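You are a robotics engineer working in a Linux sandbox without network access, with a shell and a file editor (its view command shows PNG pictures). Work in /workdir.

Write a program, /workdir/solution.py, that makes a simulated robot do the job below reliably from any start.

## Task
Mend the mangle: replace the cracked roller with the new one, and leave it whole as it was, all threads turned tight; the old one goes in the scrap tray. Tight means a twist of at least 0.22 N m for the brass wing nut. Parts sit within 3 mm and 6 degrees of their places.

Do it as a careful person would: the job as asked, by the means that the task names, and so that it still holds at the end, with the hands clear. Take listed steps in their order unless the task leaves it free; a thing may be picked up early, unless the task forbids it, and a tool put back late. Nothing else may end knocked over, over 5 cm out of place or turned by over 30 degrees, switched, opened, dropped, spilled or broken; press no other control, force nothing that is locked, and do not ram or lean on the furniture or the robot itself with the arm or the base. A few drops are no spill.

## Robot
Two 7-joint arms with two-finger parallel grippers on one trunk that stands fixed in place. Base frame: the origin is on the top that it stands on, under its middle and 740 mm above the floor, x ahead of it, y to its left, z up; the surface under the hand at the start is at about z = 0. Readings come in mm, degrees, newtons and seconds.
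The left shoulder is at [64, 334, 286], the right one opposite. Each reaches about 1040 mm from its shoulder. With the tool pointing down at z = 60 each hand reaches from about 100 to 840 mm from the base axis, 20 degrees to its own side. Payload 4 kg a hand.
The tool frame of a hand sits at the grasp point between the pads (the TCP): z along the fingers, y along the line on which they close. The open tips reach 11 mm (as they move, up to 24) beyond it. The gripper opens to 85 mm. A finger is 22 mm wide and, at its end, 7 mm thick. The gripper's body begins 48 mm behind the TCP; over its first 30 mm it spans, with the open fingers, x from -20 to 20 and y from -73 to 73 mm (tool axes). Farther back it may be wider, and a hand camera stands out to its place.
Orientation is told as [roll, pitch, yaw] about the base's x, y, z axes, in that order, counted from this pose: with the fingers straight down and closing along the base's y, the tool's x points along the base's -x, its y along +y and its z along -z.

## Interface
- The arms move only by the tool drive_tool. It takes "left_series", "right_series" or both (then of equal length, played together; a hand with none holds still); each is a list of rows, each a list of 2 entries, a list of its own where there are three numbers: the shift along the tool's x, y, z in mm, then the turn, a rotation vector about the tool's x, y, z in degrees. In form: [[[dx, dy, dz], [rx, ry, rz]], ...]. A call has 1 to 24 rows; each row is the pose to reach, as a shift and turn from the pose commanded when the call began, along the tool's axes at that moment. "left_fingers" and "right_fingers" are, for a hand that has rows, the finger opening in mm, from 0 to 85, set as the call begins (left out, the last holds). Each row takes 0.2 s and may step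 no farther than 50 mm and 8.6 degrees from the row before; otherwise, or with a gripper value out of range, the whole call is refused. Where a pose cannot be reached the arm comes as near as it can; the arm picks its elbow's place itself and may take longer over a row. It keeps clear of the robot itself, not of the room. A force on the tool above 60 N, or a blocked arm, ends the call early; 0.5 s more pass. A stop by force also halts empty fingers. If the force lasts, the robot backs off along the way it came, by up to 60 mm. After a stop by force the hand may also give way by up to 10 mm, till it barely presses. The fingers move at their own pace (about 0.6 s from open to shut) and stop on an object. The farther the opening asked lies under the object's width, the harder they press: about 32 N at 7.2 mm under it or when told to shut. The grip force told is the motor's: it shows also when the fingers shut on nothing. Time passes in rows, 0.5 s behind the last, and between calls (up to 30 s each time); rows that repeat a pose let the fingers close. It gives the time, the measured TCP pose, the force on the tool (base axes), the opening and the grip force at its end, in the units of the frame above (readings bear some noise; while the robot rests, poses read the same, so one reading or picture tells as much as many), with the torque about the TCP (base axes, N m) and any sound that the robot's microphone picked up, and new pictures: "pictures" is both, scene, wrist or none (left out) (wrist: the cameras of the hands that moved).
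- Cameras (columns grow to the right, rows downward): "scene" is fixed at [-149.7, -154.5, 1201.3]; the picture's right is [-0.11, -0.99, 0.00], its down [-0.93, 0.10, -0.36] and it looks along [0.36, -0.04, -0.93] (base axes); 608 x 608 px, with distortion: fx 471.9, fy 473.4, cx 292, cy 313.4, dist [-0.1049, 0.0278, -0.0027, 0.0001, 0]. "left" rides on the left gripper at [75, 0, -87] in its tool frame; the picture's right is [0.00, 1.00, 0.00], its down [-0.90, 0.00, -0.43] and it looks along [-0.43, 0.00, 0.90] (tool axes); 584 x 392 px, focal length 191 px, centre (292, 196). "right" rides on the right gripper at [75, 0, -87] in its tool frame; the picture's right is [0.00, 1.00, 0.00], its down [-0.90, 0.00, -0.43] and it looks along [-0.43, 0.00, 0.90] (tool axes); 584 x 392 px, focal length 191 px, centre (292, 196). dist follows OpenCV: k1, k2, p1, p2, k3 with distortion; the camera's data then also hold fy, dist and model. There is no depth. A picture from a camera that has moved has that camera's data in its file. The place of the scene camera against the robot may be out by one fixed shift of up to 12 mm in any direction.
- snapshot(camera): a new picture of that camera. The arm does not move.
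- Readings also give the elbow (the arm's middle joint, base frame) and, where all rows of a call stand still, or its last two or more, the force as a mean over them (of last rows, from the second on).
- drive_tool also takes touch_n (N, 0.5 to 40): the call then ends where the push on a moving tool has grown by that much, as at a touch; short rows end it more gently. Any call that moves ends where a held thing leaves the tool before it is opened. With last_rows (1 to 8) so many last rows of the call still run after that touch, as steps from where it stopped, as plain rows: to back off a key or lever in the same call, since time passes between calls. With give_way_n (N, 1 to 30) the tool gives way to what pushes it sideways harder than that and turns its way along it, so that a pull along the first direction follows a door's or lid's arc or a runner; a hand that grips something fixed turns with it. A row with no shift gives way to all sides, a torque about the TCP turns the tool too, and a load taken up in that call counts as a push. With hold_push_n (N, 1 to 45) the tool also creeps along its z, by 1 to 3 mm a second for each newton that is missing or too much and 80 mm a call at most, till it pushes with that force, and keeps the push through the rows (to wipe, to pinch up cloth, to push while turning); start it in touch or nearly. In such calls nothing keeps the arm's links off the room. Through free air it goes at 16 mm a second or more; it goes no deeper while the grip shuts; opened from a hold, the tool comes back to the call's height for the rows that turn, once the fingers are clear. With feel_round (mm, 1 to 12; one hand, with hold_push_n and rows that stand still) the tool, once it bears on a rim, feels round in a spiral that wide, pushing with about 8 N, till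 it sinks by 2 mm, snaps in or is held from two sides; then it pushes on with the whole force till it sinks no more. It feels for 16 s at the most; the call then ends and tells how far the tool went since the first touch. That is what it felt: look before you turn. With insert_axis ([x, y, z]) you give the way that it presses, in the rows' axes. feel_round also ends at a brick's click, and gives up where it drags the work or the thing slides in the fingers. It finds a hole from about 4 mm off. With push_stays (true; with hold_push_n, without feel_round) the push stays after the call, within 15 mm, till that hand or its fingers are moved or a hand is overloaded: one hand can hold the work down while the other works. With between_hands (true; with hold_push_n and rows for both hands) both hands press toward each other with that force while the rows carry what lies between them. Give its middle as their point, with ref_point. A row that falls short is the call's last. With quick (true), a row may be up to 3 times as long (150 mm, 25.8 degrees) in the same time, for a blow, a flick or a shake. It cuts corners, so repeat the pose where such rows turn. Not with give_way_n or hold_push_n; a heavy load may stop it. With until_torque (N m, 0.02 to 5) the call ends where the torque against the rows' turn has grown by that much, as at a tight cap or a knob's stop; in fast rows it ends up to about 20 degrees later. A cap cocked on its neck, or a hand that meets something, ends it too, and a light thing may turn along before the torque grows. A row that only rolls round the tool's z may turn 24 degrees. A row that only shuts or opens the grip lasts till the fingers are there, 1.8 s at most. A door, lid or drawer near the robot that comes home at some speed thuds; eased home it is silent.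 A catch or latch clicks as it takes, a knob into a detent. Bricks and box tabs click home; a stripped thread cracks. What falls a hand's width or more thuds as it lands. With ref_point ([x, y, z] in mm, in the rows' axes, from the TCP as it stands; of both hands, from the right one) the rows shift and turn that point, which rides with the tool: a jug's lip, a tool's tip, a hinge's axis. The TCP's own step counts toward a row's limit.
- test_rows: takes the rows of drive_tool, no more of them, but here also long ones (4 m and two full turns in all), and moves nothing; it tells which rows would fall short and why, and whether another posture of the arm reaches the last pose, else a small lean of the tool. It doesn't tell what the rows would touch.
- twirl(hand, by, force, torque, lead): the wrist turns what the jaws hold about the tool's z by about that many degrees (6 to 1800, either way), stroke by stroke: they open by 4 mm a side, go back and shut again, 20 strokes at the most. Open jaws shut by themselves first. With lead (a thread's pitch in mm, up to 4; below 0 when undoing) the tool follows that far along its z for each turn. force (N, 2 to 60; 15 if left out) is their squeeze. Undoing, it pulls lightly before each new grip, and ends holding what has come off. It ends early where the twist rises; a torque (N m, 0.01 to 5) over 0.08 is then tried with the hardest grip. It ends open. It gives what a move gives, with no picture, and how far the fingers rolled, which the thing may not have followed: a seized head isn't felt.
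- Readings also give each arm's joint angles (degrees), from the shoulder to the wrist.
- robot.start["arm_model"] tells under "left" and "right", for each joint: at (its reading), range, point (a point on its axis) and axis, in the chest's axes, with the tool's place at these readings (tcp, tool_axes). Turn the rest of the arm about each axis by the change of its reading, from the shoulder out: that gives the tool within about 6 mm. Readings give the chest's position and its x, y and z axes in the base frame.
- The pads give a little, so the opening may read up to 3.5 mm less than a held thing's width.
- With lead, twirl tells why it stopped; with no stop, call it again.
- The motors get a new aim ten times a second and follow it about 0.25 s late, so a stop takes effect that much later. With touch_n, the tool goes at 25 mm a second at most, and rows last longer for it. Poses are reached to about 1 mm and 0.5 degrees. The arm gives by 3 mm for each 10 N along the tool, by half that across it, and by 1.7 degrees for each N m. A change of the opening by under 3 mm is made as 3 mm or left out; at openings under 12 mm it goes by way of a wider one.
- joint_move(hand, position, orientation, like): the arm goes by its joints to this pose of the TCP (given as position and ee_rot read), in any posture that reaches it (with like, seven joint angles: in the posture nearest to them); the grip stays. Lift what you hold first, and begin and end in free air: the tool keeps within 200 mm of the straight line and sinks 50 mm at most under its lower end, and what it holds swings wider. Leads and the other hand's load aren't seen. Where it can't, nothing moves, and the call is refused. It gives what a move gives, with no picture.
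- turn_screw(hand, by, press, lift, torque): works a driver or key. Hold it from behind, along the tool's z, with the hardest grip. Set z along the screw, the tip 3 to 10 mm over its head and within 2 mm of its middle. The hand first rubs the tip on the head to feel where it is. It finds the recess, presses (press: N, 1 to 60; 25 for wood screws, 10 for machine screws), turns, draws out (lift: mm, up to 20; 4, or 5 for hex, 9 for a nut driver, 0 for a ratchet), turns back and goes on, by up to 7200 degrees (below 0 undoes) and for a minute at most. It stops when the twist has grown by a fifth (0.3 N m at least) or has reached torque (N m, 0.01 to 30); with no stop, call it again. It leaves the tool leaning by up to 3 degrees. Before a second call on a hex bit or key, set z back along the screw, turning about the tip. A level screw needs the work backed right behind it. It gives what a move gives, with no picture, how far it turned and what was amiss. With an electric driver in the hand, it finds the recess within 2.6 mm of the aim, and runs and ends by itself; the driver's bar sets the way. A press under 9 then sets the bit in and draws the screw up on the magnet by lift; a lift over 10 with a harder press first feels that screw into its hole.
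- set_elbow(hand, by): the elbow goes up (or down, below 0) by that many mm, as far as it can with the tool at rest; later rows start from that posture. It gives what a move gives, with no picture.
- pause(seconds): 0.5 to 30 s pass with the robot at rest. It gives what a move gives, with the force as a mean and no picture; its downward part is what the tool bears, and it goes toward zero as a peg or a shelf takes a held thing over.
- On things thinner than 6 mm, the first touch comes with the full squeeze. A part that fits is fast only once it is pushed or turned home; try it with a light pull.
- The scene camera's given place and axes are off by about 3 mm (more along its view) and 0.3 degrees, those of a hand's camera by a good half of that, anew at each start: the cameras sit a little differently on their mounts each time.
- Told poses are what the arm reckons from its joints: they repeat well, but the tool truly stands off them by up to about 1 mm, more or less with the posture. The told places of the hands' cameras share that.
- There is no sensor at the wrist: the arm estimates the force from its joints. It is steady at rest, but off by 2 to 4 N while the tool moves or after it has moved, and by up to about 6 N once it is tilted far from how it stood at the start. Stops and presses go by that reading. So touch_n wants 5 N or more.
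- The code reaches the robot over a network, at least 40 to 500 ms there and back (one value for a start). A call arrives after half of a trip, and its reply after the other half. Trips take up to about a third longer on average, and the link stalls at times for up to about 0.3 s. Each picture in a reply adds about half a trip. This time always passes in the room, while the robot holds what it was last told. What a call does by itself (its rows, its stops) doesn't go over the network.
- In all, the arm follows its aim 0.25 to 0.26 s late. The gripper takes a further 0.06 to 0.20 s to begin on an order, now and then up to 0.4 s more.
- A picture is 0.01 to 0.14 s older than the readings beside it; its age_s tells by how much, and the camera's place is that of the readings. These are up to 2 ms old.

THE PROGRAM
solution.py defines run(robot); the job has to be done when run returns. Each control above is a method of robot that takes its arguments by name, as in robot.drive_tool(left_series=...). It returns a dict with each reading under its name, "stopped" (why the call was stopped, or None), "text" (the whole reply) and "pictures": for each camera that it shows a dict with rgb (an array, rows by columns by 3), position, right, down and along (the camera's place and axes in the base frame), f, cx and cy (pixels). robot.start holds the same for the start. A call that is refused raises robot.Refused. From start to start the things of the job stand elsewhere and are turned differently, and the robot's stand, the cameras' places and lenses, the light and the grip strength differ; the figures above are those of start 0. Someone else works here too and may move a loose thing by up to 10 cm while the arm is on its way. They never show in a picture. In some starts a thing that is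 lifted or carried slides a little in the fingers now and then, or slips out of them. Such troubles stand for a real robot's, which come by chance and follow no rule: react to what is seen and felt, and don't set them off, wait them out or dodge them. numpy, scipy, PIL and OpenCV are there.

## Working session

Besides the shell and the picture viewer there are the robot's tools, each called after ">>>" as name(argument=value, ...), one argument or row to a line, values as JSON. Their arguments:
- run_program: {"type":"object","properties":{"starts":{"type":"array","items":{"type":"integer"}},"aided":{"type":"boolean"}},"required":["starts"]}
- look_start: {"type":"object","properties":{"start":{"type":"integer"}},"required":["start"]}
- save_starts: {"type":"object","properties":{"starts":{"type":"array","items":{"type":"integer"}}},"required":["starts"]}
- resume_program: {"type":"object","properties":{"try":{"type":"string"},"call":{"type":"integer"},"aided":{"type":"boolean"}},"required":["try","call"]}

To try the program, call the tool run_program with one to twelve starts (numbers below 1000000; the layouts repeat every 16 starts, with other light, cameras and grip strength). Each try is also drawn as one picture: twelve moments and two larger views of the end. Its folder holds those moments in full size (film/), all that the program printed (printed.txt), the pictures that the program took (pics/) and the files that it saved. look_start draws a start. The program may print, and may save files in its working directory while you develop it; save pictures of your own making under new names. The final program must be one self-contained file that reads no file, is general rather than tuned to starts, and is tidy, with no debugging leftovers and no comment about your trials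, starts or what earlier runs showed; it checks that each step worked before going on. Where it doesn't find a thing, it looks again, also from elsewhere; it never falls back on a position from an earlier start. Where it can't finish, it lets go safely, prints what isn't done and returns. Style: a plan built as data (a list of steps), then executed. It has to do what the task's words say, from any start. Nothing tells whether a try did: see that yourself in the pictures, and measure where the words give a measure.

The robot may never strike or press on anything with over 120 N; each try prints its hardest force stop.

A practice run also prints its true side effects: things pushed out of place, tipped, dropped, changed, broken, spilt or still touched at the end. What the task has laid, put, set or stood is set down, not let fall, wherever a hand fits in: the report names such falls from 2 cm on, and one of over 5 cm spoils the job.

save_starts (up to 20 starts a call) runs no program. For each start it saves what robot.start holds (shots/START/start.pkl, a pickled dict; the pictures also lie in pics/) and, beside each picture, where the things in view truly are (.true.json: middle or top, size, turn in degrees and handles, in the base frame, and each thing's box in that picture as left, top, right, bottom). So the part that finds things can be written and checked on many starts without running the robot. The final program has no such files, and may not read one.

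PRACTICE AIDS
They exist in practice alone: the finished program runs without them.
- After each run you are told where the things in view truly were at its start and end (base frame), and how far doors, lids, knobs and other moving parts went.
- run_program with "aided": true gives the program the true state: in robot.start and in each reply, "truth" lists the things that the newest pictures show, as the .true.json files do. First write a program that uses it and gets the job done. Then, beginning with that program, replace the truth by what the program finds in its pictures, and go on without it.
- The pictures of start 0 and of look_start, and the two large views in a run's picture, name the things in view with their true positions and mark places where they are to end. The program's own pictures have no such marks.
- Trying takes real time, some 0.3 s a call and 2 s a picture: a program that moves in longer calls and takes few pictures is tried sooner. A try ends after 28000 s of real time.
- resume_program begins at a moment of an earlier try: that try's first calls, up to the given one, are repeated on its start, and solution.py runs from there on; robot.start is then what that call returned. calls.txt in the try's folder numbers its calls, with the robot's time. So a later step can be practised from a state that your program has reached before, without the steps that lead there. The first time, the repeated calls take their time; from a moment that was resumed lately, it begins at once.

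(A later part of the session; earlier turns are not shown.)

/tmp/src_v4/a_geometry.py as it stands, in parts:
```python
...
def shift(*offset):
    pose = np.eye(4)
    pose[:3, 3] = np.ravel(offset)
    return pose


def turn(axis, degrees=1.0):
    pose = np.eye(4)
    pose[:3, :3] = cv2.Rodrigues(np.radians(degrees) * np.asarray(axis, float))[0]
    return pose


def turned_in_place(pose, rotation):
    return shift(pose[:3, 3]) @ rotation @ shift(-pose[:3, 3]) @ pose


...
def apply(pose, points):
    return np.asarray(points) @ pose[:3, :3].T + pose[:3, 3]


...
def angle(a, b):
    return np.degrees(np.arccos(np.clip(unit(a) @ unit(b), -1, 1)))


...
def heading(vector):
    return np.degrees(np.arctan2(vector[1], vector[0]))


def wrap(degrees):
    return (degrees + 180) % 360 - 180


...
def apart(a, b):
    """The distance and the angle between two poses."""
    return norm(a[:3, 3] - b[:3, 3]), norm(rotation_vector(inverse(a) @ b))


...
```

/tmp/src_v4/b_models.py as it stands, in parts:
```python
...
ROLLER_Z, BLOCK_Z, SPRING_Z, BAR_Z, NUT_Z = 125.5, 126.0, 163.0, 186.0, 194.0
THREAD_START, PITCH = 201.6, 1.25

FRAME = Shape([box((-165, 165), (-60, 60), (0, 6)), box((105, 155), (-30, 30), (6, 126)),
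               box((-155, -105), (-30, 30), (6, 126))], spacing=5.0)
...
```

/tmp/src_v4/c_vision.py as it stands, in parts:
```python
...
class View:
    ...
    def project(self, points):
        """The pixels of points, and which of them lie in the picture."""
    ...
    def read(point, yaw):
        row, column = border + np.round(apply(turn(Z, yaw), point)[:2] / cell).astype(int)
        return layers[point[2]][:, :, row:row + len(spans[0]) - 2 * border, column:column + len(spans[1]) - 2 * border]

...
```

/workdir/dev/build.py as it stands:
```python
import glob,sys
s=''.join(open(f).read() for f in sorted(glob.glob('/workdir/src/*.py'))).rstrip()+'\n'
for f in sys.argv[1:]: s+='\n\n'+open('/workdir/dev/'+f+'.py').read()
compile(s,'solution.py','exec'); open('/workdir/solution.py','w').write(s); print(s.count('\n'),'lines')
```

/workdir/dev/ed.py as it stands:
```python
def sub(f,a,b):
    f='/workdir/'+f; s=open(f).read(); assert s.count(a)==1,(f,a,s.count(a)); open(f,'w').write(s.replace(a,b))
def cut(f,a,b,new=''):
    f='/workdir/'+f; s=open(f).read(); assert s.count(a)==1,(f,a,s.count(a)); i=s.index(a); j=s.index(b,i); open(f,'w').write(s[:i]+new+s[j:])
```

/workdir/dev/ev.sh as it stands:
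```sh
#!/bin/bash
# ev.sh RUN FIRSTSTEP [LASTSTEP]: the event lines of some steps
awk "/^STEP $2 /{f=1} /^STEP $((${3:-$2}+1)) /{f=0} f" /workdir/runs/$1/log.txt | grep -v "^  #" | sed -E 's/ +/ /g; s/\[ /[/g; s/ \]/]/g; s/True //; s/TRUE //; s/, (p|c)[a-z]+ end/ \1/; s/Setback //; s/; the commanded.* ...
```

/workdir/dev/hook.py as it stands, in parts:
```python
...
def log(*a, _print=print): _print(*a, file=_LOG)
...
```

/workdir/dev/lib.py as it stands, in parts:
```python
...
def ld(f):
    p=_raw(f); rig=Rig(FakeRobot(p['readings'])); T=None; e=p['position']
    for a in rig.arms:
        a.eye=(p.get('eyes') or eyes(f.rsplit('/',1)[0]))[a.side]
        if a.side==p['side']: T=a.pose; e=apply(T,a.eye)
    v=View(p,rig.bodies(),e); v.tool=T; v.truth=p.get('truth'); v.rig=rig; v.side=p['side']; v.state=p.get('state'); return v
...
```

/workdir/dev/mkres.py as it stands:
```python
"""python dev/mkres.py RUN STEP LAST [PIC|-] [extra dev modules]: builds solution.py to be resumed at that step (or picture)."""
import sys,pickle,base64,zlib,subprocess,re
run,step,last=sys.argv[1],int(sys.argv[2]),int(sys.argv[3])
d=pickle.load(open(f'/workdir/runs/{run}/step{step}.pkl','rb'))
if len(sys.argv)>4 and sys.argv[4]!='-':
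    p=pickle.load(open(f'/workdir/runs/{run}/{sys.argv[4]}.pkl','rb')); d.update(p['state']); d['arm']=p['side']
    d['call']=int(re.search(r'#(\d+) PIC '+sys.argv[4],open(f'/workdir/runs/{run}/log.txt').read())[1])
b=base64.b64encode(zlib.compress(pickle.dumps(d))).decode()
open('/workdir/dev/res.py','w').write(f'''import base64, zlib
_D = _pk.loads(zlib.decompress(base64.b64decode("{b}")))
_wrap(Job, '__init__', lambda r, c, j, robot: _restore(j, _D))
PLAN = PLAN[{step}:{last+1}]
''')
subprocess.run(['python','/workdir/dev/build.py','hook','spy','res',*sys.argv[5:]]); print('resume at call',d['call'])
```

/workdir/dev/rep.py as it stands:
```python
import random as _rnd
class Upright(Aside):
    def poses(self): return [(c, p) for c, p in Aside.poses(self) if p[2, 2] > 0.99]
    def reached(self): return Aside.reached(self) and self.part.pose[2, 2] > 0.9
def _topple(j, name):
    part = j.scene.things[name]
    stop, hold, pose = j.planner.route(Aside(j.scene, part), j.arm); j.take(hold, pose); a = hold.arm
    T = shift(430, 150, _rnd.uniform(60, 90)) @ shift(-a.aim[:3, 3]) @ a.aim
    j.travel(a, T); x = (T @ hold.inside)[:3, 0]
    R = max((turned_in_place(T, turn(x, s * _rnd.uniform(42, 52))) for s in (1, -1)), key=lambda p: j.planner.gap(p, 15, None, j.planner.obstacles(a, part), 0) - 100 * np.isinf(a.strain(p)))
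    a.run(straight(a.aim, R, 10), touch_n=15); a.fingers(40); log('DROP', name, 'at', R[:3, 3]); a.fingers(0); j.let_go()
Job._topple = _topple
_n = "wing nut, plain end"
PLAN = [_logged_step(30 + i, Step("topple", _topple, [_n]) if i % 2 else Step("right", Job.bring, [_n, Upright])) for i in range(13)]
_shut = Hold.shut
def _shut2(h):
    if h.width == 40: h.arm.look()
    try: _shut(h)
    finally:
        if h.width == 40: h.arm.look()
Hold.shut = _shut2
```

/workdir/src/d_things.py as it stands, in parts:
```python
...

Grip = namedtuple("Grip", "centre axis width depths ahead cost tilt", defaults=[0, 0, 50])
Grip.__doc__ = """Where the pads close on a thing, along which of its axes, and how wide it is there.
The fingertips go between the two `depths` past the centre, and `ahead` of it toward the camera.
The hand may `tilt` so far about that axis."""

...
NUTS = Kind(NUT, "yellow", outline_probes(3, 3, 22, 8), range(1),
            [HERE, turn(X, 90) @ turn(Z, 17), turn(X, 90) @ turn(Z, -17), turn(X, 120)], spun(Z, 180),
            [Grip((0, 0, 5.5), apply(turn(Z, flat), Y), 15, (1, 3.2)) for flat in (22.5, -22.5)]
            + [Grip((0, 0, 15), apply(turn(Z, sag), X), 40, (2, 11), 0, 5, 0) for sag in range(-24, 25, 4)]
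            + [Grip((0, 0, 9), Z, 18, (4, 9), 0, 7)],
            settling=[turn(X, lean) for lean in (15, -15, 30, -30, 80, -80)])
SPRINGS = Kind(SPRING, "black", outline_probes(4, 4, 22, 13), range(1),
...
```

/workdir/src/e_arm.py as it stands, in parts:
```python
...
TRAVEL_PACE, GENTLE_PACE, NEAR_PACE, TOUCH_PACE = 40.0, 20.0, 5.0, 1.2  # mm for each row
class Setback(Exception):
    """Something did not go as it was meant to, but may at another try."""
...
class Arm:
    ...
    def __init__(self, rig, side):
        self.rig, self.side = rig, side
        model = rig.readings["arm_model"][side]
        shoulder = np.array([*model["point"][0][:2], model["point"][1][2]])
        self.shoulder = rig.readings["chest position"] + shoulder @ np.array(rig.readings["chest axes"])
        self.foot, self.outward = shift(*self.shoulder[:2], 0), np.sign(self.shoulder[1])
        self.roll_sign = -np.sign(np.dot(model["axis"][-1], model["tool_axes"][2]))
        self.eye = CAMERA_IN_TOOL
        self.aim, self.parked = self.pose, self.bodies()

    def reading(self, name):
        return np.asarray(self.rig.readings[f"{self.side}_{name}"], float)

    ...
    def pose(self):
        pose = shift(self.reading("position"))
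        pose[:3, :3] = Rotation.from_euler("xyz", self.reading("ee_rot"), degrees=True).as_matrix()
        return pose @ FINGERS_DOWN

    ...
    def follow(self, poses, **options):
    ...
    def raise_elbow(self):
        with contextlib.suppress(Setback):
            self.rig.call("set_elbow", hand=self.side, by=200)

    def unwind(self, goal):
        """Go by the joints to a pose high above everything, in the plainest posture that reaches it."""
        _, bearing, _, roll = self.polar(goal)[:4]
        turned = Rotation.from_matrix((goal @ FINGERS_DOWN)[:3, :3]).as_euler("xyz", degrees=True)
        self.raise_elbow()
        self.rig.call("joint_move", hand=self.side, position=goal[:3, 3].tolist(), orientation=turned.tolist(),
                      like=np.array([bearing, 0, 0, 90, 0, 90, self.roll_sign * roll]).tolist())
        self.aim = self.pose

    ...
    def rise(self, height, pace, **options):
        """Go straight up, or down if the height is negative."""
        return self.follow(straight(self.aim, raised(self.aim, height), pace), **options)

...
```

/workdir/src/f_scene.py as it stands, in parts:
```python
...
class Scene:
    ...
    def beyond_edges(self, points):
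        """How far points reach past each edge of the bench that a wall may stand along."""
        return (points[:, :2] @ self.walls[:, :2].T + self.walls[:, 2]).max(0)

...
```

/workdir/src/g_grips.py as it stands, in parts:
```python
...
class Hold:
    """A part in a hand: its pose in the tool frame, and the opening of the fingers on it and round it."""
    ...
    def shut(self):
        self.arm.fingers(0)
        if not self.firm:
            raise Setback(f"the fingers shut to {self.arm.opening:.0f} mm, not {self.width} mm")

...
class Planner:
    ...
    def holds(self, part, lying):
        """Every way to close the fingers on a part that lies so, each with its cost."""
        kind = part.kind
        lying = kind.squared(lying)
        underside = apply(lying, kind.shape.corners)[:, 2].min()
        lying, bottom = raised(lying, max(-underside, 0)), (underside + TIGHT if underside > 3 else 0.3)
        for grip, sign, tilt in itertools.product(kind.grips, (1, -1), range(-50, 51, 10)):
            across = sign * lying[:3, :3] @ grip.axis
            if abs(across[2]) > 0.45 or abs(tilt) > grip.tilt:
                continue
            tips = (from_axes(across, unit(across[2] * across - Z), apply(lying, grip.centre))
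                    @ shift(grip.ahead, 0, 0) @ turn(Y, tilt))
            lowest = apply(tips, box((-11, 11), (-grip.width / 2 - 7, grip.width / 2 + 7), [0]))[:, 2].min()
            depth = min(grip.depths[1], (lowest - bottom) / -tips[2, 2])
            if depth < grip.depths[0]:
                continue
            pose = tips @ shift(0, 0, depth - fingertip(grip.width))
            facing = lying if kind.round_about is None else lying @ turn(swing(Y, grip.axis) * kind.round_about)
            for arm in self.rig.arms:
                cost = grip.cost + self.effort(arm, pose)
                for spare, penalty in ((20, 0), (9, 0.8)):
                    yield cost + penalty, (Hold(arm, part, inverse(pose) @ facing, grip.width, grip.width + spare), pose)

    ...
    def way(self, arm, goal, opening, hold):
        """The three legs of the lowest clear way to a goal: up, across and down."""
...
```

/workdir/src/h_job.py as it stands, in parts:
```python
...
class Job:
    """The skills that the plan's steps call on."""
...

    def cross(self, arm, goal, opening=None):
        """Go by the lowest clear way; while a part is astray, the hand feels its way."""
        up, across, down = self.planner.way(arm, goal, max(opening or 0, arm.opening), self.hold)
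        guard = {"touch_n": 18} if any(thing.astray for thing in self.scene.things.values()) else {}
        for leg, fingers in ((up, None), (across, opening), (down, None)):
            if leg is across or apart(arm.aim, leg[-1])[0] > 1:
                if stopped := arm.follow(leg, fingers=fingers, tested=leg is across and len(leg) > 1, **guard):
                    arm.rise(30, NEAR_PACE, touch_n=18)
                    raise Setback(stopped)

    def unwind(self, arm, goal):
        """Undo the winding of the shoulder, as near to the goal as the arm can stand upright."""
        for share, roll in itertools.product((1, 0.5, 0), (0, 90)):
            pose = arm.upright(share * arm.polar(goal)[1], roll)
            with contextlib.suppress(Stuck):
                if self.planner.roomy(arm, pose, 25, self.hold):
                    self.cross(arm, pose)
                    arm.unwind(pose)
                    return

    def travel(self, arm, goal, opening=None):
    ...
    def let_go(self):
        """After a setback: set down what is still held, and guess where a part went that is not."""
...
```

View /tmp/p.png

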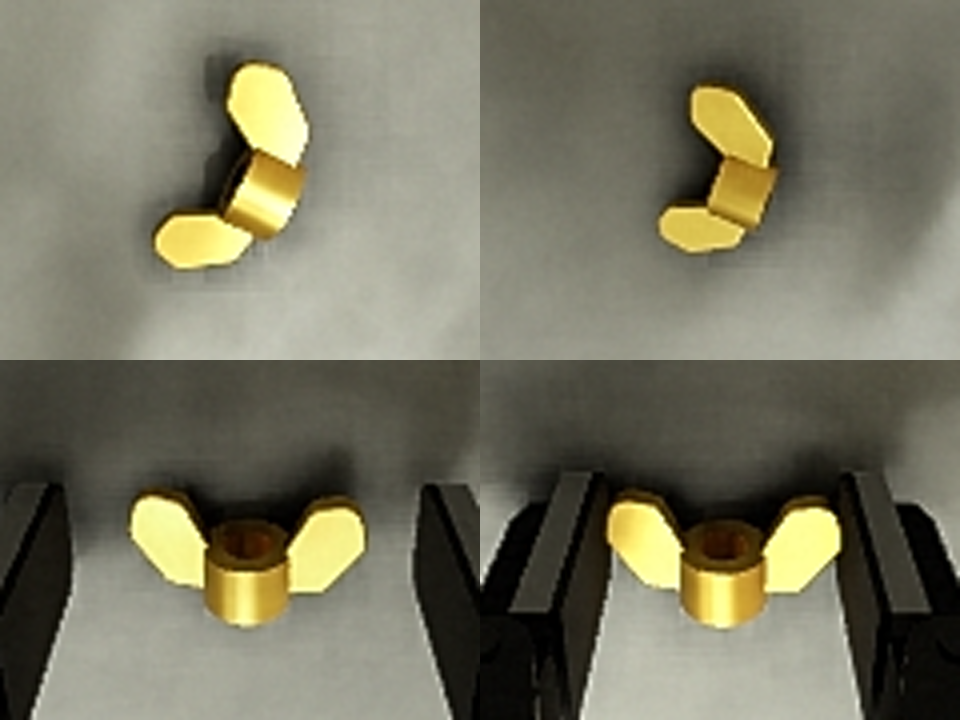

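```bash
cd /workdir; cat > /tmp/ed2.py <<'E'
exec(open('/workdir/dev/ed.py').read())
D,E_,F,G,H='src/d_things.py','src/e_arm.py','src/f_scene.py','src/g_grips.py','src/h_job.py'
sub(D,'''ahead cost tilt", defaults=[0, 0, 50])''','''ahead cost slope", defaults=[0, 0, 0.45])''')
sub(D,'''The hand may `tilt` so far about that axis."""''','''The axis may rise by `slope` at the most."""''')
sub(D,'''Grip((0, 0, 15), apply(turn(Z, sag), X), 40, (2, 11), 0, 5, 0) for sag in range(-24, 25, 4)]''','''Grip((0, 0, 12), apply(turn(Z, sag), X), WING_SPAN, (2, 11), 0, 5, 0.04) for sag in range(-24, 25, 4)]''')
sub(D,'''apply(turn(Z, flat), Y), 15, (1, 3.2))''','''apply(turn(Z, flat), Y), BOSS_WIDTH, (1, 3.2))''')
sub(D,'''settling=[turn(X, lean) for lean in (15, -15, 30, -30, 80, -80)])''','''settling=[turn(axis, lean) for axis in (X, -X, Y, -Y) for lean in (15, 30, 85)])''')
sub('src/b_models.py','''THREAD_START, PITCH = 201.6, 1.25
''','''THREAD_START, PITCH = 201.6, 1.25
BOSS_WIDTH, WING_SPAN = 15, 40
''')
sub(G,'''abs(across[2]) > 0.45 or abs(tilt) > grip.tilt:''','''abs(across[2]) > grip.slope:''')
sub(G,'''        self.arm.fingers(0)
''','''        """Close the fingers; a lying nut that is taken by its wing tips may roll over till they hold its boss."""
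        self.arm.fingers(0)
        if self.part.kind is NUTS and self.width == WING_SPAN and not self.firm:
            self.inside, self.width = shift(0, 0, -7) @ self.inside @ turn(Z, 90), BOSS_WIDTH
''')
sub(E_,'''        self.roll_sign = -np.sign(''','''        self.bearing_sign = np.sign(model["axis"][0][2])
        self.roll_sign = -np.sign(''')
sub(E_,'''like=np.array([bearing, 0,''','''like=np.array([self.bearing_sign * bearing, 0,''')
cut(H,'''    def cross(self, arm''','''    def unwind(self, arm''','''    def go_along(self, arm, leg, **options):
        """A leaning hand swings the elbow out, so it goes in short stretches; while a part is astray, it feels its way."""
        leaning = any(angle(pose[:3, 2], -Z) > 30 for pose in leg)
        if any(thing.astray for thing in self.scene.things.values()):
            options["touch_n"] = 18
        for stretch in [leg[first:first + 6] for first in range(0, len(leg), 6)] if leaning else [leg]:
            if leaning and self.scene.beyond_edges(arm.reading("elbow")[None]).max() > -120:
                arm.raise_elbow()
            if stopped := arm.follow(stretch, **options):
                arm.raise_elbow()
                arm.rise(30, NEAR_PACE, touch_n=18)
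                raise Setback(stopped)

    def cross(self, arm, goal, opening=None):
        up, across, down = self.planner.way(arm, goal, max(opening or 0, arm.opening), self.hold)
        for leg, fingers in ((up, None), (across, opening), (down, None)):
            if leg is across or apart(arm.aim, leg[-1])[0] > 1:
                self.go_along(arm, leg, fingers=fingers, tested=leg is across and len(leg) > 1)

''')
E
python /tmp/ed2.py; python dev/mkres.py 022_start34 4 4 - rep
```

```text
1918 lines
resume at call 136
```

>>> resume_program(
  try="022_start34",
  call=136,
  aided=true,
)

```text
start 34: the program ran to its end; ended at 272 s after 16 calls; force stops 0; side effects: none; picture: runs/028_start34/film.png
truly, at the start (base frame, mm): new roller middle [81.0, 142.0, 23.0], turned -153.0 degrees; pressure bar middle [245.0, 150.0, 186.0], turned -90.0 degrees; bearing block middle [245.0, 281.0, 137.0], turned 90.0 degrees; coil spring middle [245.0, 291.0, 163.0], turned -90.0 degrees; bearing block middle [245.0, 20.0, 137.0], turned -90.0 degrees; coil spring middle [245.0, 9.0, 163.0], turned -90.0 degrees; brass wing nut middle [245.0, 291.0, 204.0], turned -90.0 degrees; brass wing nut middle [245.0, 9.0, 204.0], turned -90.0 degrees; cracked roller middle [245.0, 150.0, 126.0], turned -90.0 degrees; mangle scrap top [170.0, -210.0, 4.0], turned -90.0 degrees; mangle leaflet middle [492.0, 529.0, 133.0], turned -88.0 degrees; roller rest middle [205.0, 475.0, 6.0], turned -90.0 degrees; table mangle crank middle [245.0, 118.0, 74.0], turned to 0.0 degrees (shut 0.0, open 360.0)
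truly, at the end (base frame, mm): new roller middle [81.0, 142.0, 23.0], turned -153.0 degrees; pressure bar middle [245.0, 150.0, 186.0], turned -90.0 degrees; bearing block middle [245.0, 281.0, 137.0], turned 90.0 degrees; coil spring middle [245.0, 291.0, 163.0], turned -90.0 degrees; bearing block middle [245.0, 20.0, 137.0], turned -90.0 degrees; coil spring middle [245.0, 9.0, 163.0], turned -90.0 degrees; brass wing nut middle [431.0, 189.0, 11.0], turned -89.0 degrees; brass wing nut middle [245.0, 9.0, 204.0], turned -90.0 degrees; cracked roller middle [245.0, 150.0, 126.0], turned -90.0 degrees; mangle scrap top [170.0, -210.0, 4.0], turned -90.0 degrees
truly, parts that move: table mangle crank turns from 0 (shut) to 360 (open) degrees: 0 at the start, 0 to 0 on the way, 0 at the end
Stopped: stopped in row 13 (left hand): the held thing left the tool; the commanded pose is now the measured one. Not done: topple; right; topple; right; topple; right; topple; right; topple; right; topple; right
```

```bash
cd /workdir; python - <<'E'
exec(open('/workdir/dev/ed.py').read())
sub('dev/rep.py','Job._topple = _topple','''def _safe(j, name):
    try: _topple(j, name)
    except Setback as e: log('!! topple', e); j.let_go()
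Job._topple = _safe
def print(*a):
    log('PRINT', *a)
    if not str(a[0]).startswith('Trying'): _sys.stdout.write(' '.join(map(str, a))[:110] + "\\n")''')
E
python dev/mkres.py 022_start34 4 4 - rep
```

```text
1924 lines
resume at call 136
```

>>> resume_program(
  try="022_start34",
  call=136,
  aided=true,
)

```text
start 34: the program ran to its end; ended at 990 s after 394 calls; force stops 0; side effects: none; picture: runs/029_start34/film.png
truly, at the start (base frame, mm): new roller middle [81.0, 142.0, 23.0], turned -153.0 degrees; pressure bar middle [245.0, 150.0, 186.0], turned -90.0 degrees; bearing block middle [245.0, 281.0, 137.0], turned 90.0 degrees; coil spring middle [245.0, 291.0, 163.0], turned -90.0 degrees; bearing block middle [245.0, 20.0, 137.0], turned -90.0 degrees; coil spring middle [245.0, 9.0, 163.0], turned -90.0 degrees; brass wing nut middle [245.0, 291.0, 204.0], turned -90.0 degrees; brass wing nut middle [245.0, 9.0, 204.0], turned -90.0 degrees; cracked roller middle [245.0, 150.0, 126.0], turned -90.0 degrees; mangle scrap top [170.0, -210.0, 4.0], turned -90.0 degrees; mangle leaflet middle [492.0, 529.0, 133.0], turned -88.0 degrees; roller rest middle [205.0, 475.0, 6.0], turned -90.0 degrees; table mangle crank middle [245.0, 118.0, 74.0], turned to 0.0 degrees (shut 0.0, open 360.0)
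truly, at the end (base frame, mm): new roller middle [81.0, 142.0, 23.0], turned -153.0 degrees; pressure bar middle [245.0, 150.0, 186.0], turned -90.0 degrees; bearing block middle [245.0, 281.0, 137.0], turned 90.0 degrees; coil spring middle [245.0, 291.0, 163.0], turned -90.0 degrees; bearing block middle [245.0, 20.0, 137.0], turned -90.0 degrees; coil spring middle [245.0, 9.0, 163.0], turned -90.0 degrees; brass wing nut middle [429.0, 188.0, 11.0], turned 1.0 degrees; brass wing nut middle [245.0, 9.0, 204.0], turned -90.0 degrees; cracked roller middle [245.0, 150.0, 126.0], turned -90.0 degrees; mangle scrap top [170.0, -210.0, 4.0], turned -90.0 degrees; table mangle crank middle [245.0, 118.0, 74.0], turned to 0.0 degrees (shut 0.0, open 360.0); mangle leaflet middle [492.0, 529.0, 133.0], turned -88.0 degrees; roller rest middle [205.0, 475.0, 6.0], turned -90.0 degrees; scrubbing brush middle [540.0, -270.0, 21.0], turned -75.0 degrees
truly, parts that move: table mangle crank turns from 0 (shut) to 360 (open) degrees: 0 at the start, 0 to 0 on the way, 0 at the end
The mangle is mended.
```

```bash
cd /workdir; bash dev/ev.sh 029_start34 31 43 | grep -v "^PRINT Try\|^STEP.*topple\|w15\|^DROP" | sed 's/wing nut p //; s/ polar//' | cut -c1-110 | head -70
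```

```text
STEP 32 right #154 t274.1 cpu2
ID q0.0 max0.68 n22 [394.3 121.1 0.3] yaw 93.9 tilt 0.0 err [0.3 1.1 -0.2] yaw 94.0 tilt 0
ID q0.64 max0.64 n6 [394.4 120.8 0.3] yaw 93.9 tilt 0.0 err [0.4 0.8 -0.2] yaw 94.0 tilt 0
!! topple stopped in row 8 (left hand): the arm was blocked (hand on something outside)
PUT Aside #179
HOLD q0.62 slid0.63 d[-0.2 0. -1.5] r[0. -0. -0.2] err [-0.2 1.2 0.4] yaw 90.0 tilt 0
LOWER high -0.1 off [0.4 -0.5]
STEP 34 right #193 t335.2 cpu9
ID q0.64 max0.64 n6 [430.7 189.7 0.3] yaw 89.8 tilt 0.0 err [0.7 1.7 -0.2] yaw 90.0 tilt 0
!! topple stopped in row 3 (left hand): the held thing left the tool
STEP 36 right #209 t355.9 cpu10
ID q0.0 max0.63 n22 [452.5 147.9 8.] yaw 62.6 tilt 88.5 err [0.8 1.1 0.3] yaw 63.0 tilt 90
ID q0.58 max0.61 n6 [452.3 148.1 8.] yaw 62.7 tilt 89.8 err [0.6 1.3 0.1] yaw 63.0 tilt 90
TAKE left w40 [465.4 140.9 24.7] [500.5 -26.2 24.7 -1.1 1.6 10.] #221
PUT Aside #227
HOLD q0.25 slid0.35 d[0.1 -0.2 -3.1] r[0.7 -12.8 -6.3] err [0.9 -1.1 -7.7] yaw 78.0 tilt 47
LOWER high 1.7 off [-0.7 0.5]
ID q0.18 max0.62 n22 [426.9 84.7 -0.2] yaw 84.6 tilt 0.0 err [0.9 1.7 -0.7] yaw 85.0 tilt 0
!! topple the arm fell short of its aim
PUT Aside #260
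HOLD q0.62 slid0.62 d[0.4 -0.1 -0.3] r[-0. 0. 0.1] err [-0. 1.9 0.9] yaw 90.0 tilt 0
LOWER high 0.9 off [0.3 -0.6]
STEP 38 right #275 t472.8 cpu34
ID q0.63 max0.66 n6 [430.6 190. 0.9] yaw 89.9 tilt 1.1 err [0.5 1.9 0.4] yaw 90.0 tilt 0
STEP 40 right #293 t501.6 cpu36
ID q0.22 max0.61 n22 [468. 164.4 9.2] yaw 42.3 tilt 90.3 err [0.1 -0.4 1.1] yaw 42.0 tilt 90
ID q0.58 max0.62 n6 [467.9 164.5 7.4] yaw 41.7 tilt 88.6 err [-0.1 -0.3 -0.4] yaw 42.0 tilt 90
TAKE left w40 [477.7 153.4 24.1] [501.9 -25.7 24.1 -22.1 4.1 9.1] #309
PUT Aside #315
!! put: stopped in row 5 (left hand): the held thing left the tool
ID False q0.0 max0.0 n12 [366.2 329.5 0.] yaw 121.2 tilt 0.0 err [316.2 -157.5 2.5] yaw 166.0 tilt 90
ID False q0.16 max0.16 n22 [366.2 329.5 0.] yaw 121.2 tilt 0.0 err [316.2 -157.5 2.5] yaw 166.0 tilt 90
ID q0.69 max0.69 n6 [46.4 478.4 9.6] yaw 166.2 tilt 89.7 err [-1.1 1.6 1.6] yaw 166.0 tilt 90
TAKE left w40 [52. 498.9 25.7] [319.1 83.4 25.7 -6.9 5.3 29.6] #375
PUT Upright #385
HOLD q0.05 slid0.16 d[0.8 0.5 -0.5] r[0. -0. -1.9] err [-7. -7.5 7.4] yaw -158.0 tilt 64
LOWER high 14.1 off [0.1 -0.5]
ID q0.34 max0.66 n17 [433.5 183.4 12.4] yaw -129.6 tilt 120.0 err [1.5 -1.4 0.2] yaw -129.0 tilt 121
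ID q0.64 max0.65 n6 [433.4 183.6 12.2] yaw -129.4 tilt 118.3 err [1.6 -1.2 0.2] yaw -129.0 tilt 121
TAKE left w40 [446.7 172.6 25.1] [518.7 -25.9 25.1 -13.4 5.1 19.3] #430
PUT Aside #443
HOLD q0.62 slid0.65 d[-1.4 -0.2 -0.2] r[-0. 0. 1.] err [0.5 -1.2 0.2] yaw -31.0 tilt 32
LOWER high 0.3 off [0.2 -0.5]
ID q0.66 max0.66 n6 [427. 142.5 -0.9] yaw -29.6 tilt 1.6 err [1. -1.2 -1.4] yaw -30.0 tilt 0
STEP 42 right #483 t896.1 cpu86
ID q0.0 max0.64 n17 [458.1 209.5 10.5] yaw -88.0 tilt 87.8 err [0.6 -0.3 2.9] yaw -87.0 tilt 90
ID q0.52 max0.59 n17 [457.6 210. 8.9] yaw -87.3 tilt 89.9 err [0.1 0.5 1.] yaw -87.0 tilt 90
TAKE left w40 [472.2 210.8 24.2] [479.3 -13.8 24.2 16.4 -3.3 9.5] #497
PUT Aside #508
HOLD q0.61 slid0.63 d[0.3 0. 0.9] r[-0. -0. -1.6] err [0.2 -1.6 -0.4] yaw 1.0 tilt 16
LOWER high 0.5 off [-0.3 0.5]
ID q0.62 max0.63 n6 [430.6 187. 0.1] yaw 1.6 tilt 1.3 err [1.6 -0.7 -0.4] yaw 1.0 tilt 0
PRINT The mangle is mended.
```

```bash
cd /workdir; grep -B2 -A1 "shut<_shut2" runs/029_start34/log.txt | grep -B2 "PIC.*_shut2" | grep -v "^--" | sed -E 's/ q\[.*//; s/ Tz\S+//' | grep -v "PIC\|cross" | cut -c1-130; cat > /tmp/e3.py <<'E'
exec(open('/workdir/dev/lib.py').read())
L=[]
for n in re.findall(r'PIC (v\d+) .*_shut2',open('/workdir/runs/'+sys.argv[1]+'/log.txt').read()):
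    v=ld(sys.argv[1]+'/'+n)
    c=v.project(apply(v.tool,[0,0,18]))[0].round().astype(int); r=45
    L.append(cv2.resize(v.rgb[c[1]-r:c[1]+r,c[0]-r-10:c[0]+r+10],None,fx=2.4,fy=2.4,interpolation=cv2.INTER_CUBIC))
cv2.imwrite('/tmp/p.png',np.vstack([np.hstack(L[::2]),np.hstack(L[1::2])])[...,::-1])
E
python /tmp/e3.py 029_start34
```

```text
  #224 drive l take<bring<skill n12 t390.4 p[466.0,141.1,24.3] r[-1.4,-10.2,153.1] F[-0.6,-1.6,-0.7] w59.8 g0.1
  #312 drive l take<bring<skill n12 t543.6 p[477.6,152.9,24.2] r[-0.1,-10.0,132.1] F[-2.4,-2.0,-0.2] w59.8 g0.1
  #382 drive l take<bring<skill n12 t723.9 p[51.6,498.7,25.8] r[-1.7,-30.1,-103.2] F[0.2,-1.1,-1.1] w59.8 g0.1
  #437 drive l take<bring<skill n15 t816.7 p[447.2,172.7,25.3] r[-0.8,-20.1,140.6] F[0.1,-2.2,-0.5] w59.8 g0.1
  #439 drive l fingers<shut<_shut2 n1 t818.9 p[447.4,172.4,25.8] r[-0.7,-20.1,141.0] F[-0.4,-2.8,2.3] w41.1 g41.9
  #502 drive l take<bring<skill n15 t943.0 p[471.9,210.9,24.1] r[0.5,-10.0,-177.6] F[-0.8,-1.2,0.9] w59.8 g0.0
  #504 drive l fingers<shut<_shut2 n1 t944.7 p[472.1,211.0,24.9] r[0.4,-9.9,-177.5] F[0.6,-1.9,2.3] w40.8 g41.8Traceback (most recent call last):
  File "/tmp/e3.py", line 7, in <module>
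    cv2.imwrite('/tmp/p.png',np.vstack([np.hstack(L[::2]),np.hstack(L[1::2])])[...,::-1])
                             ~~~~~~~~~^^^^^^^^^^^^^^^^^^^^^^^^^^^^^^^^^^^^^^^^
    return _nx.concatenate(arrs, 0, dtype=dtype, casting=casting)
           ~~~~~~~~~~~~~~~^^^^^^^^^^^^^^^^^^^^^^^^^^^^^^^^^^^^^^^
ValueError: all the input array dimensions except for the concatenation axis must match exactly, but along dimension 1, the array at index 0 has size 1056 and the array at index 1 has size 792
```

View /tmp/p.png

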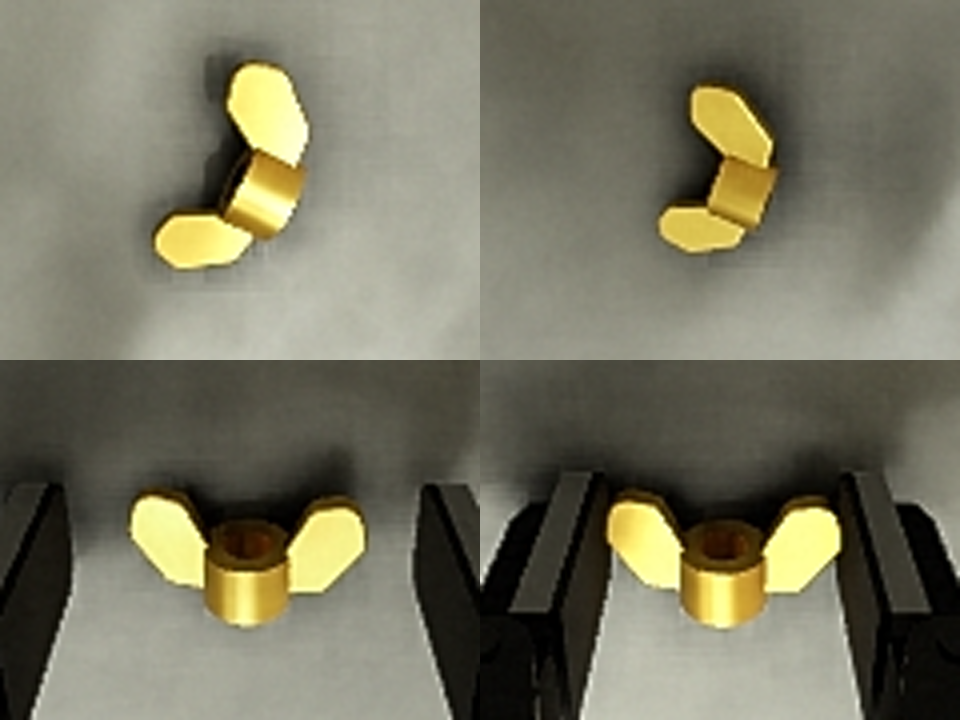

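```bash
cd /workdir; python - <<'E'
exec(open('/workdir/dev/ed.py').read())
sub('src/g_grips.py','''if underside > 3 else 0.3)''','''if underside > 3 else -1.2)''')
sub('src/g_grips.py','''"""Every way to close the fingers on a part that lies so, each with its cost."""''','''"""Every way to close the fingers on a part that lies so, each with its cost; their tips may graze the bench."""''')
sub('dev/rep.py','shift(430, 150, _rnd.uniform(60, 90))','shift(460, 150, _rnd.uniform(60, 75))')
sub('dev/rep.py','''    j.travel(a, T); x''','''    T = turned_in_place(T, turn(Z, wrap(2 * (_rnd.uniform(-25, 25) - heading((T @ hold.inside)[:3, 0]))) / 2))
    j.travel(a, T); x''')
sub('dev/rep.py','range(13)','range(17)')
cut('dev/rep.py','_shut = Hold.shut','Hold.shut = _shut2'); sub('dev/rep.py','Hold.shut = _shut2','')
E
python dev/mkres.py 022_start34 4 4 - rep
```

```text
1919 lines
resume at call 136
```

>>> resume_program(
  try="022_start34",
  call=136,
  aided=true,
)

```text
start 34: the simulator could not run this start; take another
```

```bash
cd /workdir; r=$(ls runs | tail -1); grep "^STEP.*right\|^TAKE.*w[14][08]\|shut<\|^!!\|^HOLD\|^LOWER\|^ID" runs/$r/log.txt | sed -E 's/.*shut<.* F\[[^,]*,[^,]*,([^]]*)\].* (w[0-9.]+) .*/\2(F\1)/; s/^TAKE.*(w[0-9]+) .* (\S+) +(\S+) ?\] #.*/T\1(\2,\3)/; s/^HOLD (\S+).*/\1/; s/^LOWER.*high (\S+).*/h\1/; s/^ID.*True.* tilt (\S+) TRUE.*/t\1/; s/^ID.*False.*/x/; s/^STEP ([0-9]+).*/\nS\1/; s/Setback stopped in//; s/; the comm.*//' | tr '\n' ' ' | sed 's/ S\([0-9]\)/\nS\1/g' | cut -c1-400
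```

```text
S30 t0.0 w15.0(F0.3) 
S32 t0.0 t0.0 w15.0(F0.3) !! topple stopped in row 8 (left hand): the arm was blocked (hand on something outside) q0.62 h-0.1 
S34 t0.0 w15.0(F-0.6) !! topple stopped in row 3 (left hand): the held thing left the tool 
S36 t88.5 t89.8 Tw40(1.6,10.) w15.3(F4.5) q0.25 h1.7 t0.0 w15.0(F0.9) !! topple the arm fell short of its aim q0.62 h0.9 
S38 t1.1 w15.0(F0.7) 
S40 t90.3 t88.6 Tw40(4.1,9.1) w15.3(F13.7) !! put:  row 5 (left hand): the held thing left the tool x x t89.7 Tw40(5.3,29.6) w15.6(F5.2) q0.05 h14.1 t120.0 t118.3 Tw40(5.1,19.3) w41.1(F2.3) q0.62 h0.3 t1.6 w15.0(F0.4) 
S42 t87.8 t89.9 Tw40(-3.3,9.5) w40.8(F2.3) q0.61 h0.5 t1.3 
```

```bash
cd /workdir; ls runs | tail -3; cat > dev/nutsum.sh <<'E'
grep "^STEP.*right\|^TAKE.*w[14][08]\|shut<\|^!!\|^HOLD\|^LOWER\|^ID" /workdir/runs/$1/log.txt | sed -E 's/.*shut<.* F\[[^,]*,[^,]*,([^]]*)\].* (w[0-9.]+) .*/\2(F\1)/; s/^TAKE.*(w[0-9]+) .* (\S+) +(\S+) ?\] #.*/T\1(\2,\3)/; s/^HOLD (\S+).*/\1/; s/^LOWER.*high (\S+).*/h\1/; s/^ID.*True.* tilt (\S+) TRUE.*/t\1/; s/^ID.*False.*/x/; s/^STEP ([0-9]+).*/\nS\1/; s/Setback stopped in//; s/; the comm.*//' | tr '\n' ' ' | sed 's/ S\([0-9]\)/\nS\1/g' | cut -c1-400
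E
bash dev/ev.sh 022_start27 3 3 | tail -2; python dev/mkres.py 022_start27 4 4 - rep
```

```text
027_start34
028_start34
029_start34
LOWER wing nut p high 0.4 off [0.4 -0.3]
ID wing nut p q0.55 max0.56 n17 [410. 149.9 -0.6] yaw 90.7 tilt 0.0 
1919 lines
resume at call 129
```

>>> resume_program(
  try="022_start27",
  call=129,
  aided=true,
)

```text
start 27: the program ran to its end; ended at 608 s after 235 calls; force stops 0; side effects: none; picture: runs/031_start27/film.png
truly, at the start (base frame, mm): new roller middle [333.0, 287.0, 23.0], turned -93.0 degrees; pressure bar middle [245.0, 150.0, 186.0], turned -90.0 degrees; bearing block middle [245.0, 281.0, 137.0], turned 90.0 degrees; coil spring middle [245.0, 291.0, 163.0], turned -90.0 degrees; bearing block middle [245.0, 19.0, 137.0], turned -90.0 degrees; brass wing nut middle [245.0, 291.0, 204.0], turned -90.0 degrees; brass wing nut middle [245.0, 9.0, 204.0], turned -90.0 degrees; cracked roller middle [245.0, 150.0, 126.0], turned -90.0 degrees; mangle scrap top [170.0, -210.0, 4.0], turned -90.0 degrees; table mangle crank middle [245.0, 117.0, 74.0], turned to 0.0 degrees (shut 0.0, open 360.0); mangle leaflet middle [480.0, 493.0, 133.0], turned -92.0 degrees
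truly, at the end (base frame, mm): new roller middle [333.0, 287.0, 23.0], turned -93.0 degrees; pressure bar middle [245.0, 150.0, 186.0], turned -90.0 degrees; bearing block middle [245.0, 281.0, 137.0], turned 90.0 degrees; coil spring middle [245.0, 291.0, 163.0], turned -90.0 degrees; bearing block middle [245.0, 19.0, 137.0], turned -90.0 degrees; coil spring middle [245.0, 9.0, 163.0], turned -90.0 degrees; brass wing nut middle [527.0, 182.0, 8.0], turned 86.0 degrees; brass wing nut middle [245.0, 9.0, 204.0], turned -90.0 degrees; cracked roller middle [245.0, 150.0, 126.0], turned -90.0 degrees; mangle scrap top [170.0, -210.0, 4.0], turned -90.0 degrees; table mangle crank middle [245.0, 117.0, 74.0], turned to 0.0 degrees (shut 0.0, open 360.0); mangle leaflet middle [480.0, 493.0, 133.0], turned -92.0 degrees
truly, parts that move: table mangle crank turns from 0 (shut) to 360 (open) degrees: 0 at the start, 0 to 0 on the way, 0 at the end
CRASH, see log
```

```bash
cd /workdir; r=$(ls runs | tail -1); echo $r; bash dev/nutsum.sh $r
```

```text
031_start27

S30 t0.0 w14.8(F-1.3) 
S32 t0.0 w14.8(F0.4) !! topple the arm fell short of its aim q0.61 h0.2 
S34 t0.0 w14.8(F-0.1) 
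S36 t119.2 t118.4 Tw40(18.4,23.7) w26.4(F6.9) !! take: Setback the fingers shut to 26 mm, not 15 mm t91.0 Tw40(36.4,-16.6) w0.0(F2.9) !! take: Setback the fingers shut to 0 mm, not 15 mm t119.2 t119.7 Tw40(0.1,0.4) w41.2(F3.1) q0.5 h3.4 t85.8 Tw40(-37.9,12.8) w0.0(F-3.0) !! take: Setback the fingers shut to 0 mm, not 15 mm t0.0 t0.0 w14.8(F0.3) 
S38 !! locate: ValueError axes don't match array !! CRASH Traceback (most recent call last): 
```

```bash
cd /workdir; grep -A60 "CRASH" runs/031_start27/log.txt | grep "File\|Error" | tail -8 | cut -c1-120;  grep -A60 "CRASH" runs/031_start27/log.txt | tail -5| cut -c1-160; awk '/^STEP 37/{f=1} f' runs/031_start27/log.txt | grep -v " test " | sed -E 's/ Tz\S+//' | cut -c1-190 | grep -v "File\|^    " | tail -22; bash dev/ev.sh 031_start27 36 | grep "ID\|TAKE"
```

```text
  File "solution.py", line 1831, in wrapped
  File "solution.py", line 1641, in locate
  File "solution.py", line 1641, in <genexpr>
  File "solution.py", line 1613, in guesses
  File "solution.py", line 1015, in candidates
  File "solution.py", line 1006, in spots
  File "solution.py", line 502, in search
ValueError: axes don't match array
    layers[height] = np.array(layer, np.float32).transpose(1, 0, 2).reshape(2, len(views), *plane.shape[:2])
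                     ~~~~~~~~~~~~~~~~~~~~~~~~~~~~~~~~~~~~~^^^^^^^^^
ValueError: axes don't match array

PRINT CRASH, see log
TAKE wing nut, plain end left w15 [189.4 660.4  26.4] polar [354.7  68.6  26.4  50.7   0.   -0. ] #347
  #349 drive l go_along<cross<travel n5 t570.2 p[189.7,660.2,78.3] r[-0.1,-0.2,-60.6] F[1.1,0.1,1.0] w35.2 g0.1 q[-67,28,2,122,-2,31,-48] ez658 
  #350 drive l take<_topple<_safe n12 t573.3 p[189.4,660.4,26.7] r[-0.1,-0.2,-60.5] F[0.6,-0.5,0.9] w35.2 g0.0 q[-67,35,2,124,-3,21,-47] ez629 
  #351 drive l fingers<shut<take n1 t574.6 p[189.6,660.5,26.7] r[-0.2,0.3,-60.5] F[0.9,0.0,0.3] w14.8 g33.0 q[-67,35,3,124,-3,21,-48] ez630 
  #352 drive l take<_topple<_safe n13 t578.0 p[189.8,660.8,84.4] r[-0.2,0.3,-60.5] F[1.3,-0.9,0.0] w14.8 g32.7 q[-68,27,1,122,0,32,-51] ez661 
  #353 drive l go_along<cross<travel n8 t582.0 p[188.8,660.0,209.3] r[-0.2,0.2,-60.5] F[-0.8,-1.1,-1.2] w14.8 g32.5 q[-66,13,3,111,0,56,-50] ez696 
  #355 drive l go_along<cross<travel n24 t587.7 p[330.8,411.4,210.0] r[0.3,0.1,-105.8] F[1.8,0.7,-1.8] w14.8 g33.0 q[-35,5,-20,122,2,53,-59] ez705 
  #357 drive l go_along<cross<travel n19 t592.5 p[459.7,149.4,209.4] r[-0.1,0.1,-141.1] F[2.0,1.3,-0.4] w14.8 g32.5 q[0,27,-35,95,17,63,-79] ez661 
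  #358 drive l go_along<cross<travel n8 t594.8 p[459.8,150.1,69.7] r[0.0,0.1,-141.5] F[3.4,0.3,1.4] w14.8 g32.7 q[6,39,-28,106,27,41,-87] ez613 
  #359 drive l _topple<_safe<skill n8 t597.1 p[459.4,149.3,71.0] r[-41.1,15.7,-147.0] F[4.5,1.1,-1.4] w14.8 g32.8 q[33,60,-14,72,32,91,-95] ez496 
  #360 drive l fingers<_topple<_safe n1 t598.4 p[459.5,149.6,71.0] r[-41.0,15.6,-146.9] F[4.7,1.0,-1.2] w40.0 g0.0 q[33,60,-14,72,32,91,-95] ez496 
DROP wing nut, plain end at [460.  150.   70.3]
  #361 drive l fingers<_topple<_safe n1 t599.7 p[459.4,149.6,70.9] r[-41.0,15.6,-146.9] F[4.7,1.1,-1.2] w0.0 g26.4 q[33,60,-14,72,32,91,-95] ez496 
  #362 drive l fingers<withdraw<let_go n1 t601.0 p[459.4,149.6,70.9] r[-41.0,15.6,-146.9] F[4.6,1.0,-1.3] w34.8 g0.1 q[33,60,-14,72,32,91,-95] ez496 
  #363 drive l rise<withdraw<let_go n24 t606.6 p[460.1,149.9,298.5] r[-40.9,15.6,-146.9] F[3.1,-0.3,1.0] w34.8 g0.1 q[33,45,-16,58,32,117,-82] ez586 
  #364 drive l rise<withdraw<let_go n4 t608.1 p[460.6,150.1,333.2] r[-40.9,15.5,-146.8] F[2.2,0.0,-1.1] w34.8 g0.1 q[43,43,9,54,22,117,-70] ez594 
STEP 38 right #364 t608.1 cpu69
!! locate: ValueError axes don't match array
!! CRASH Traceback (most recent call last):
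ValueError: axes don't match array

PRINT CRASH, see log
ID wing nut p q0.22 max0.6 n17 [450.3 150.7 12.9] yaw -165.3 tilt 119.2 err [-0.3 -1.2 0.7] yaw -165.0 tilt 121
ID wing nut p q0.56 max0.57 n17 [450.3 150.6 12.4] yaw -165.6 tilt 118.4 err [-0.3 -1.3 0.4] yaw -165.0 tilt 121
TAKE wing nut p left w40 [455.2 130.8 23.8] polar [554.7 -39.1 23.8 -36.3 18.4 23.7] #217
ID wing nut p q0.56 max0.56 n17 [442. 159.2 7.8] yaw -171.8 tilt 91.0 err [-0.5 0.8 -0.4] yaw -171.0 tilt 90
TAKE wing nut p right w40 [445.6 135. 22.8] polar [493.8 32.9 22.8 -114.5 36.4 -16.6] #237
ID wing nut p q0.0 max0.56 n17 [457.3 192. 11.1] yaw -34.7 tilt 119.2 err [-1.5 0.6 -1.] yaw 145.0 tilt 121
ID wing nut p q0.52 max0.58 n17 [457.6 191.4 13.2] yaw -34.5 tilt 119.7 err [-1.3 -0. 1.] yaw 145.0 tilt 121
TAKE wing nut p left w40 [463.6 200. 21.1] polar [426.1 -18. 21.1 -106.5 0.1 0.4] #273
ID wing nut p q0.55 max0.55 n17 [179.3 672. 7.8] yaw 89.4 tilt 85.8 err [-1.2 -0.7 0.6] yaw -90.0 tilt 90
TAKE wing nut p left w40 [155.5 672.9 23.] polar [365.3 106.4 23. 71.9 -37.9 12.8] #319
ID wing nut p q0.19 max0.63 n22 [189.1 659.9 0.] yaw 97.1 tilt 0.0 err [0.1 -0.1 -0.5] yaw -83.0 tilt 0
ID wing nut p q0.62 max0.63 n6 [189.4 660.4 -0.1] yaw 96.9 tilt 0.0 err [0.4 0.4 -0.6] yaw -83.0 tilt 0
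```

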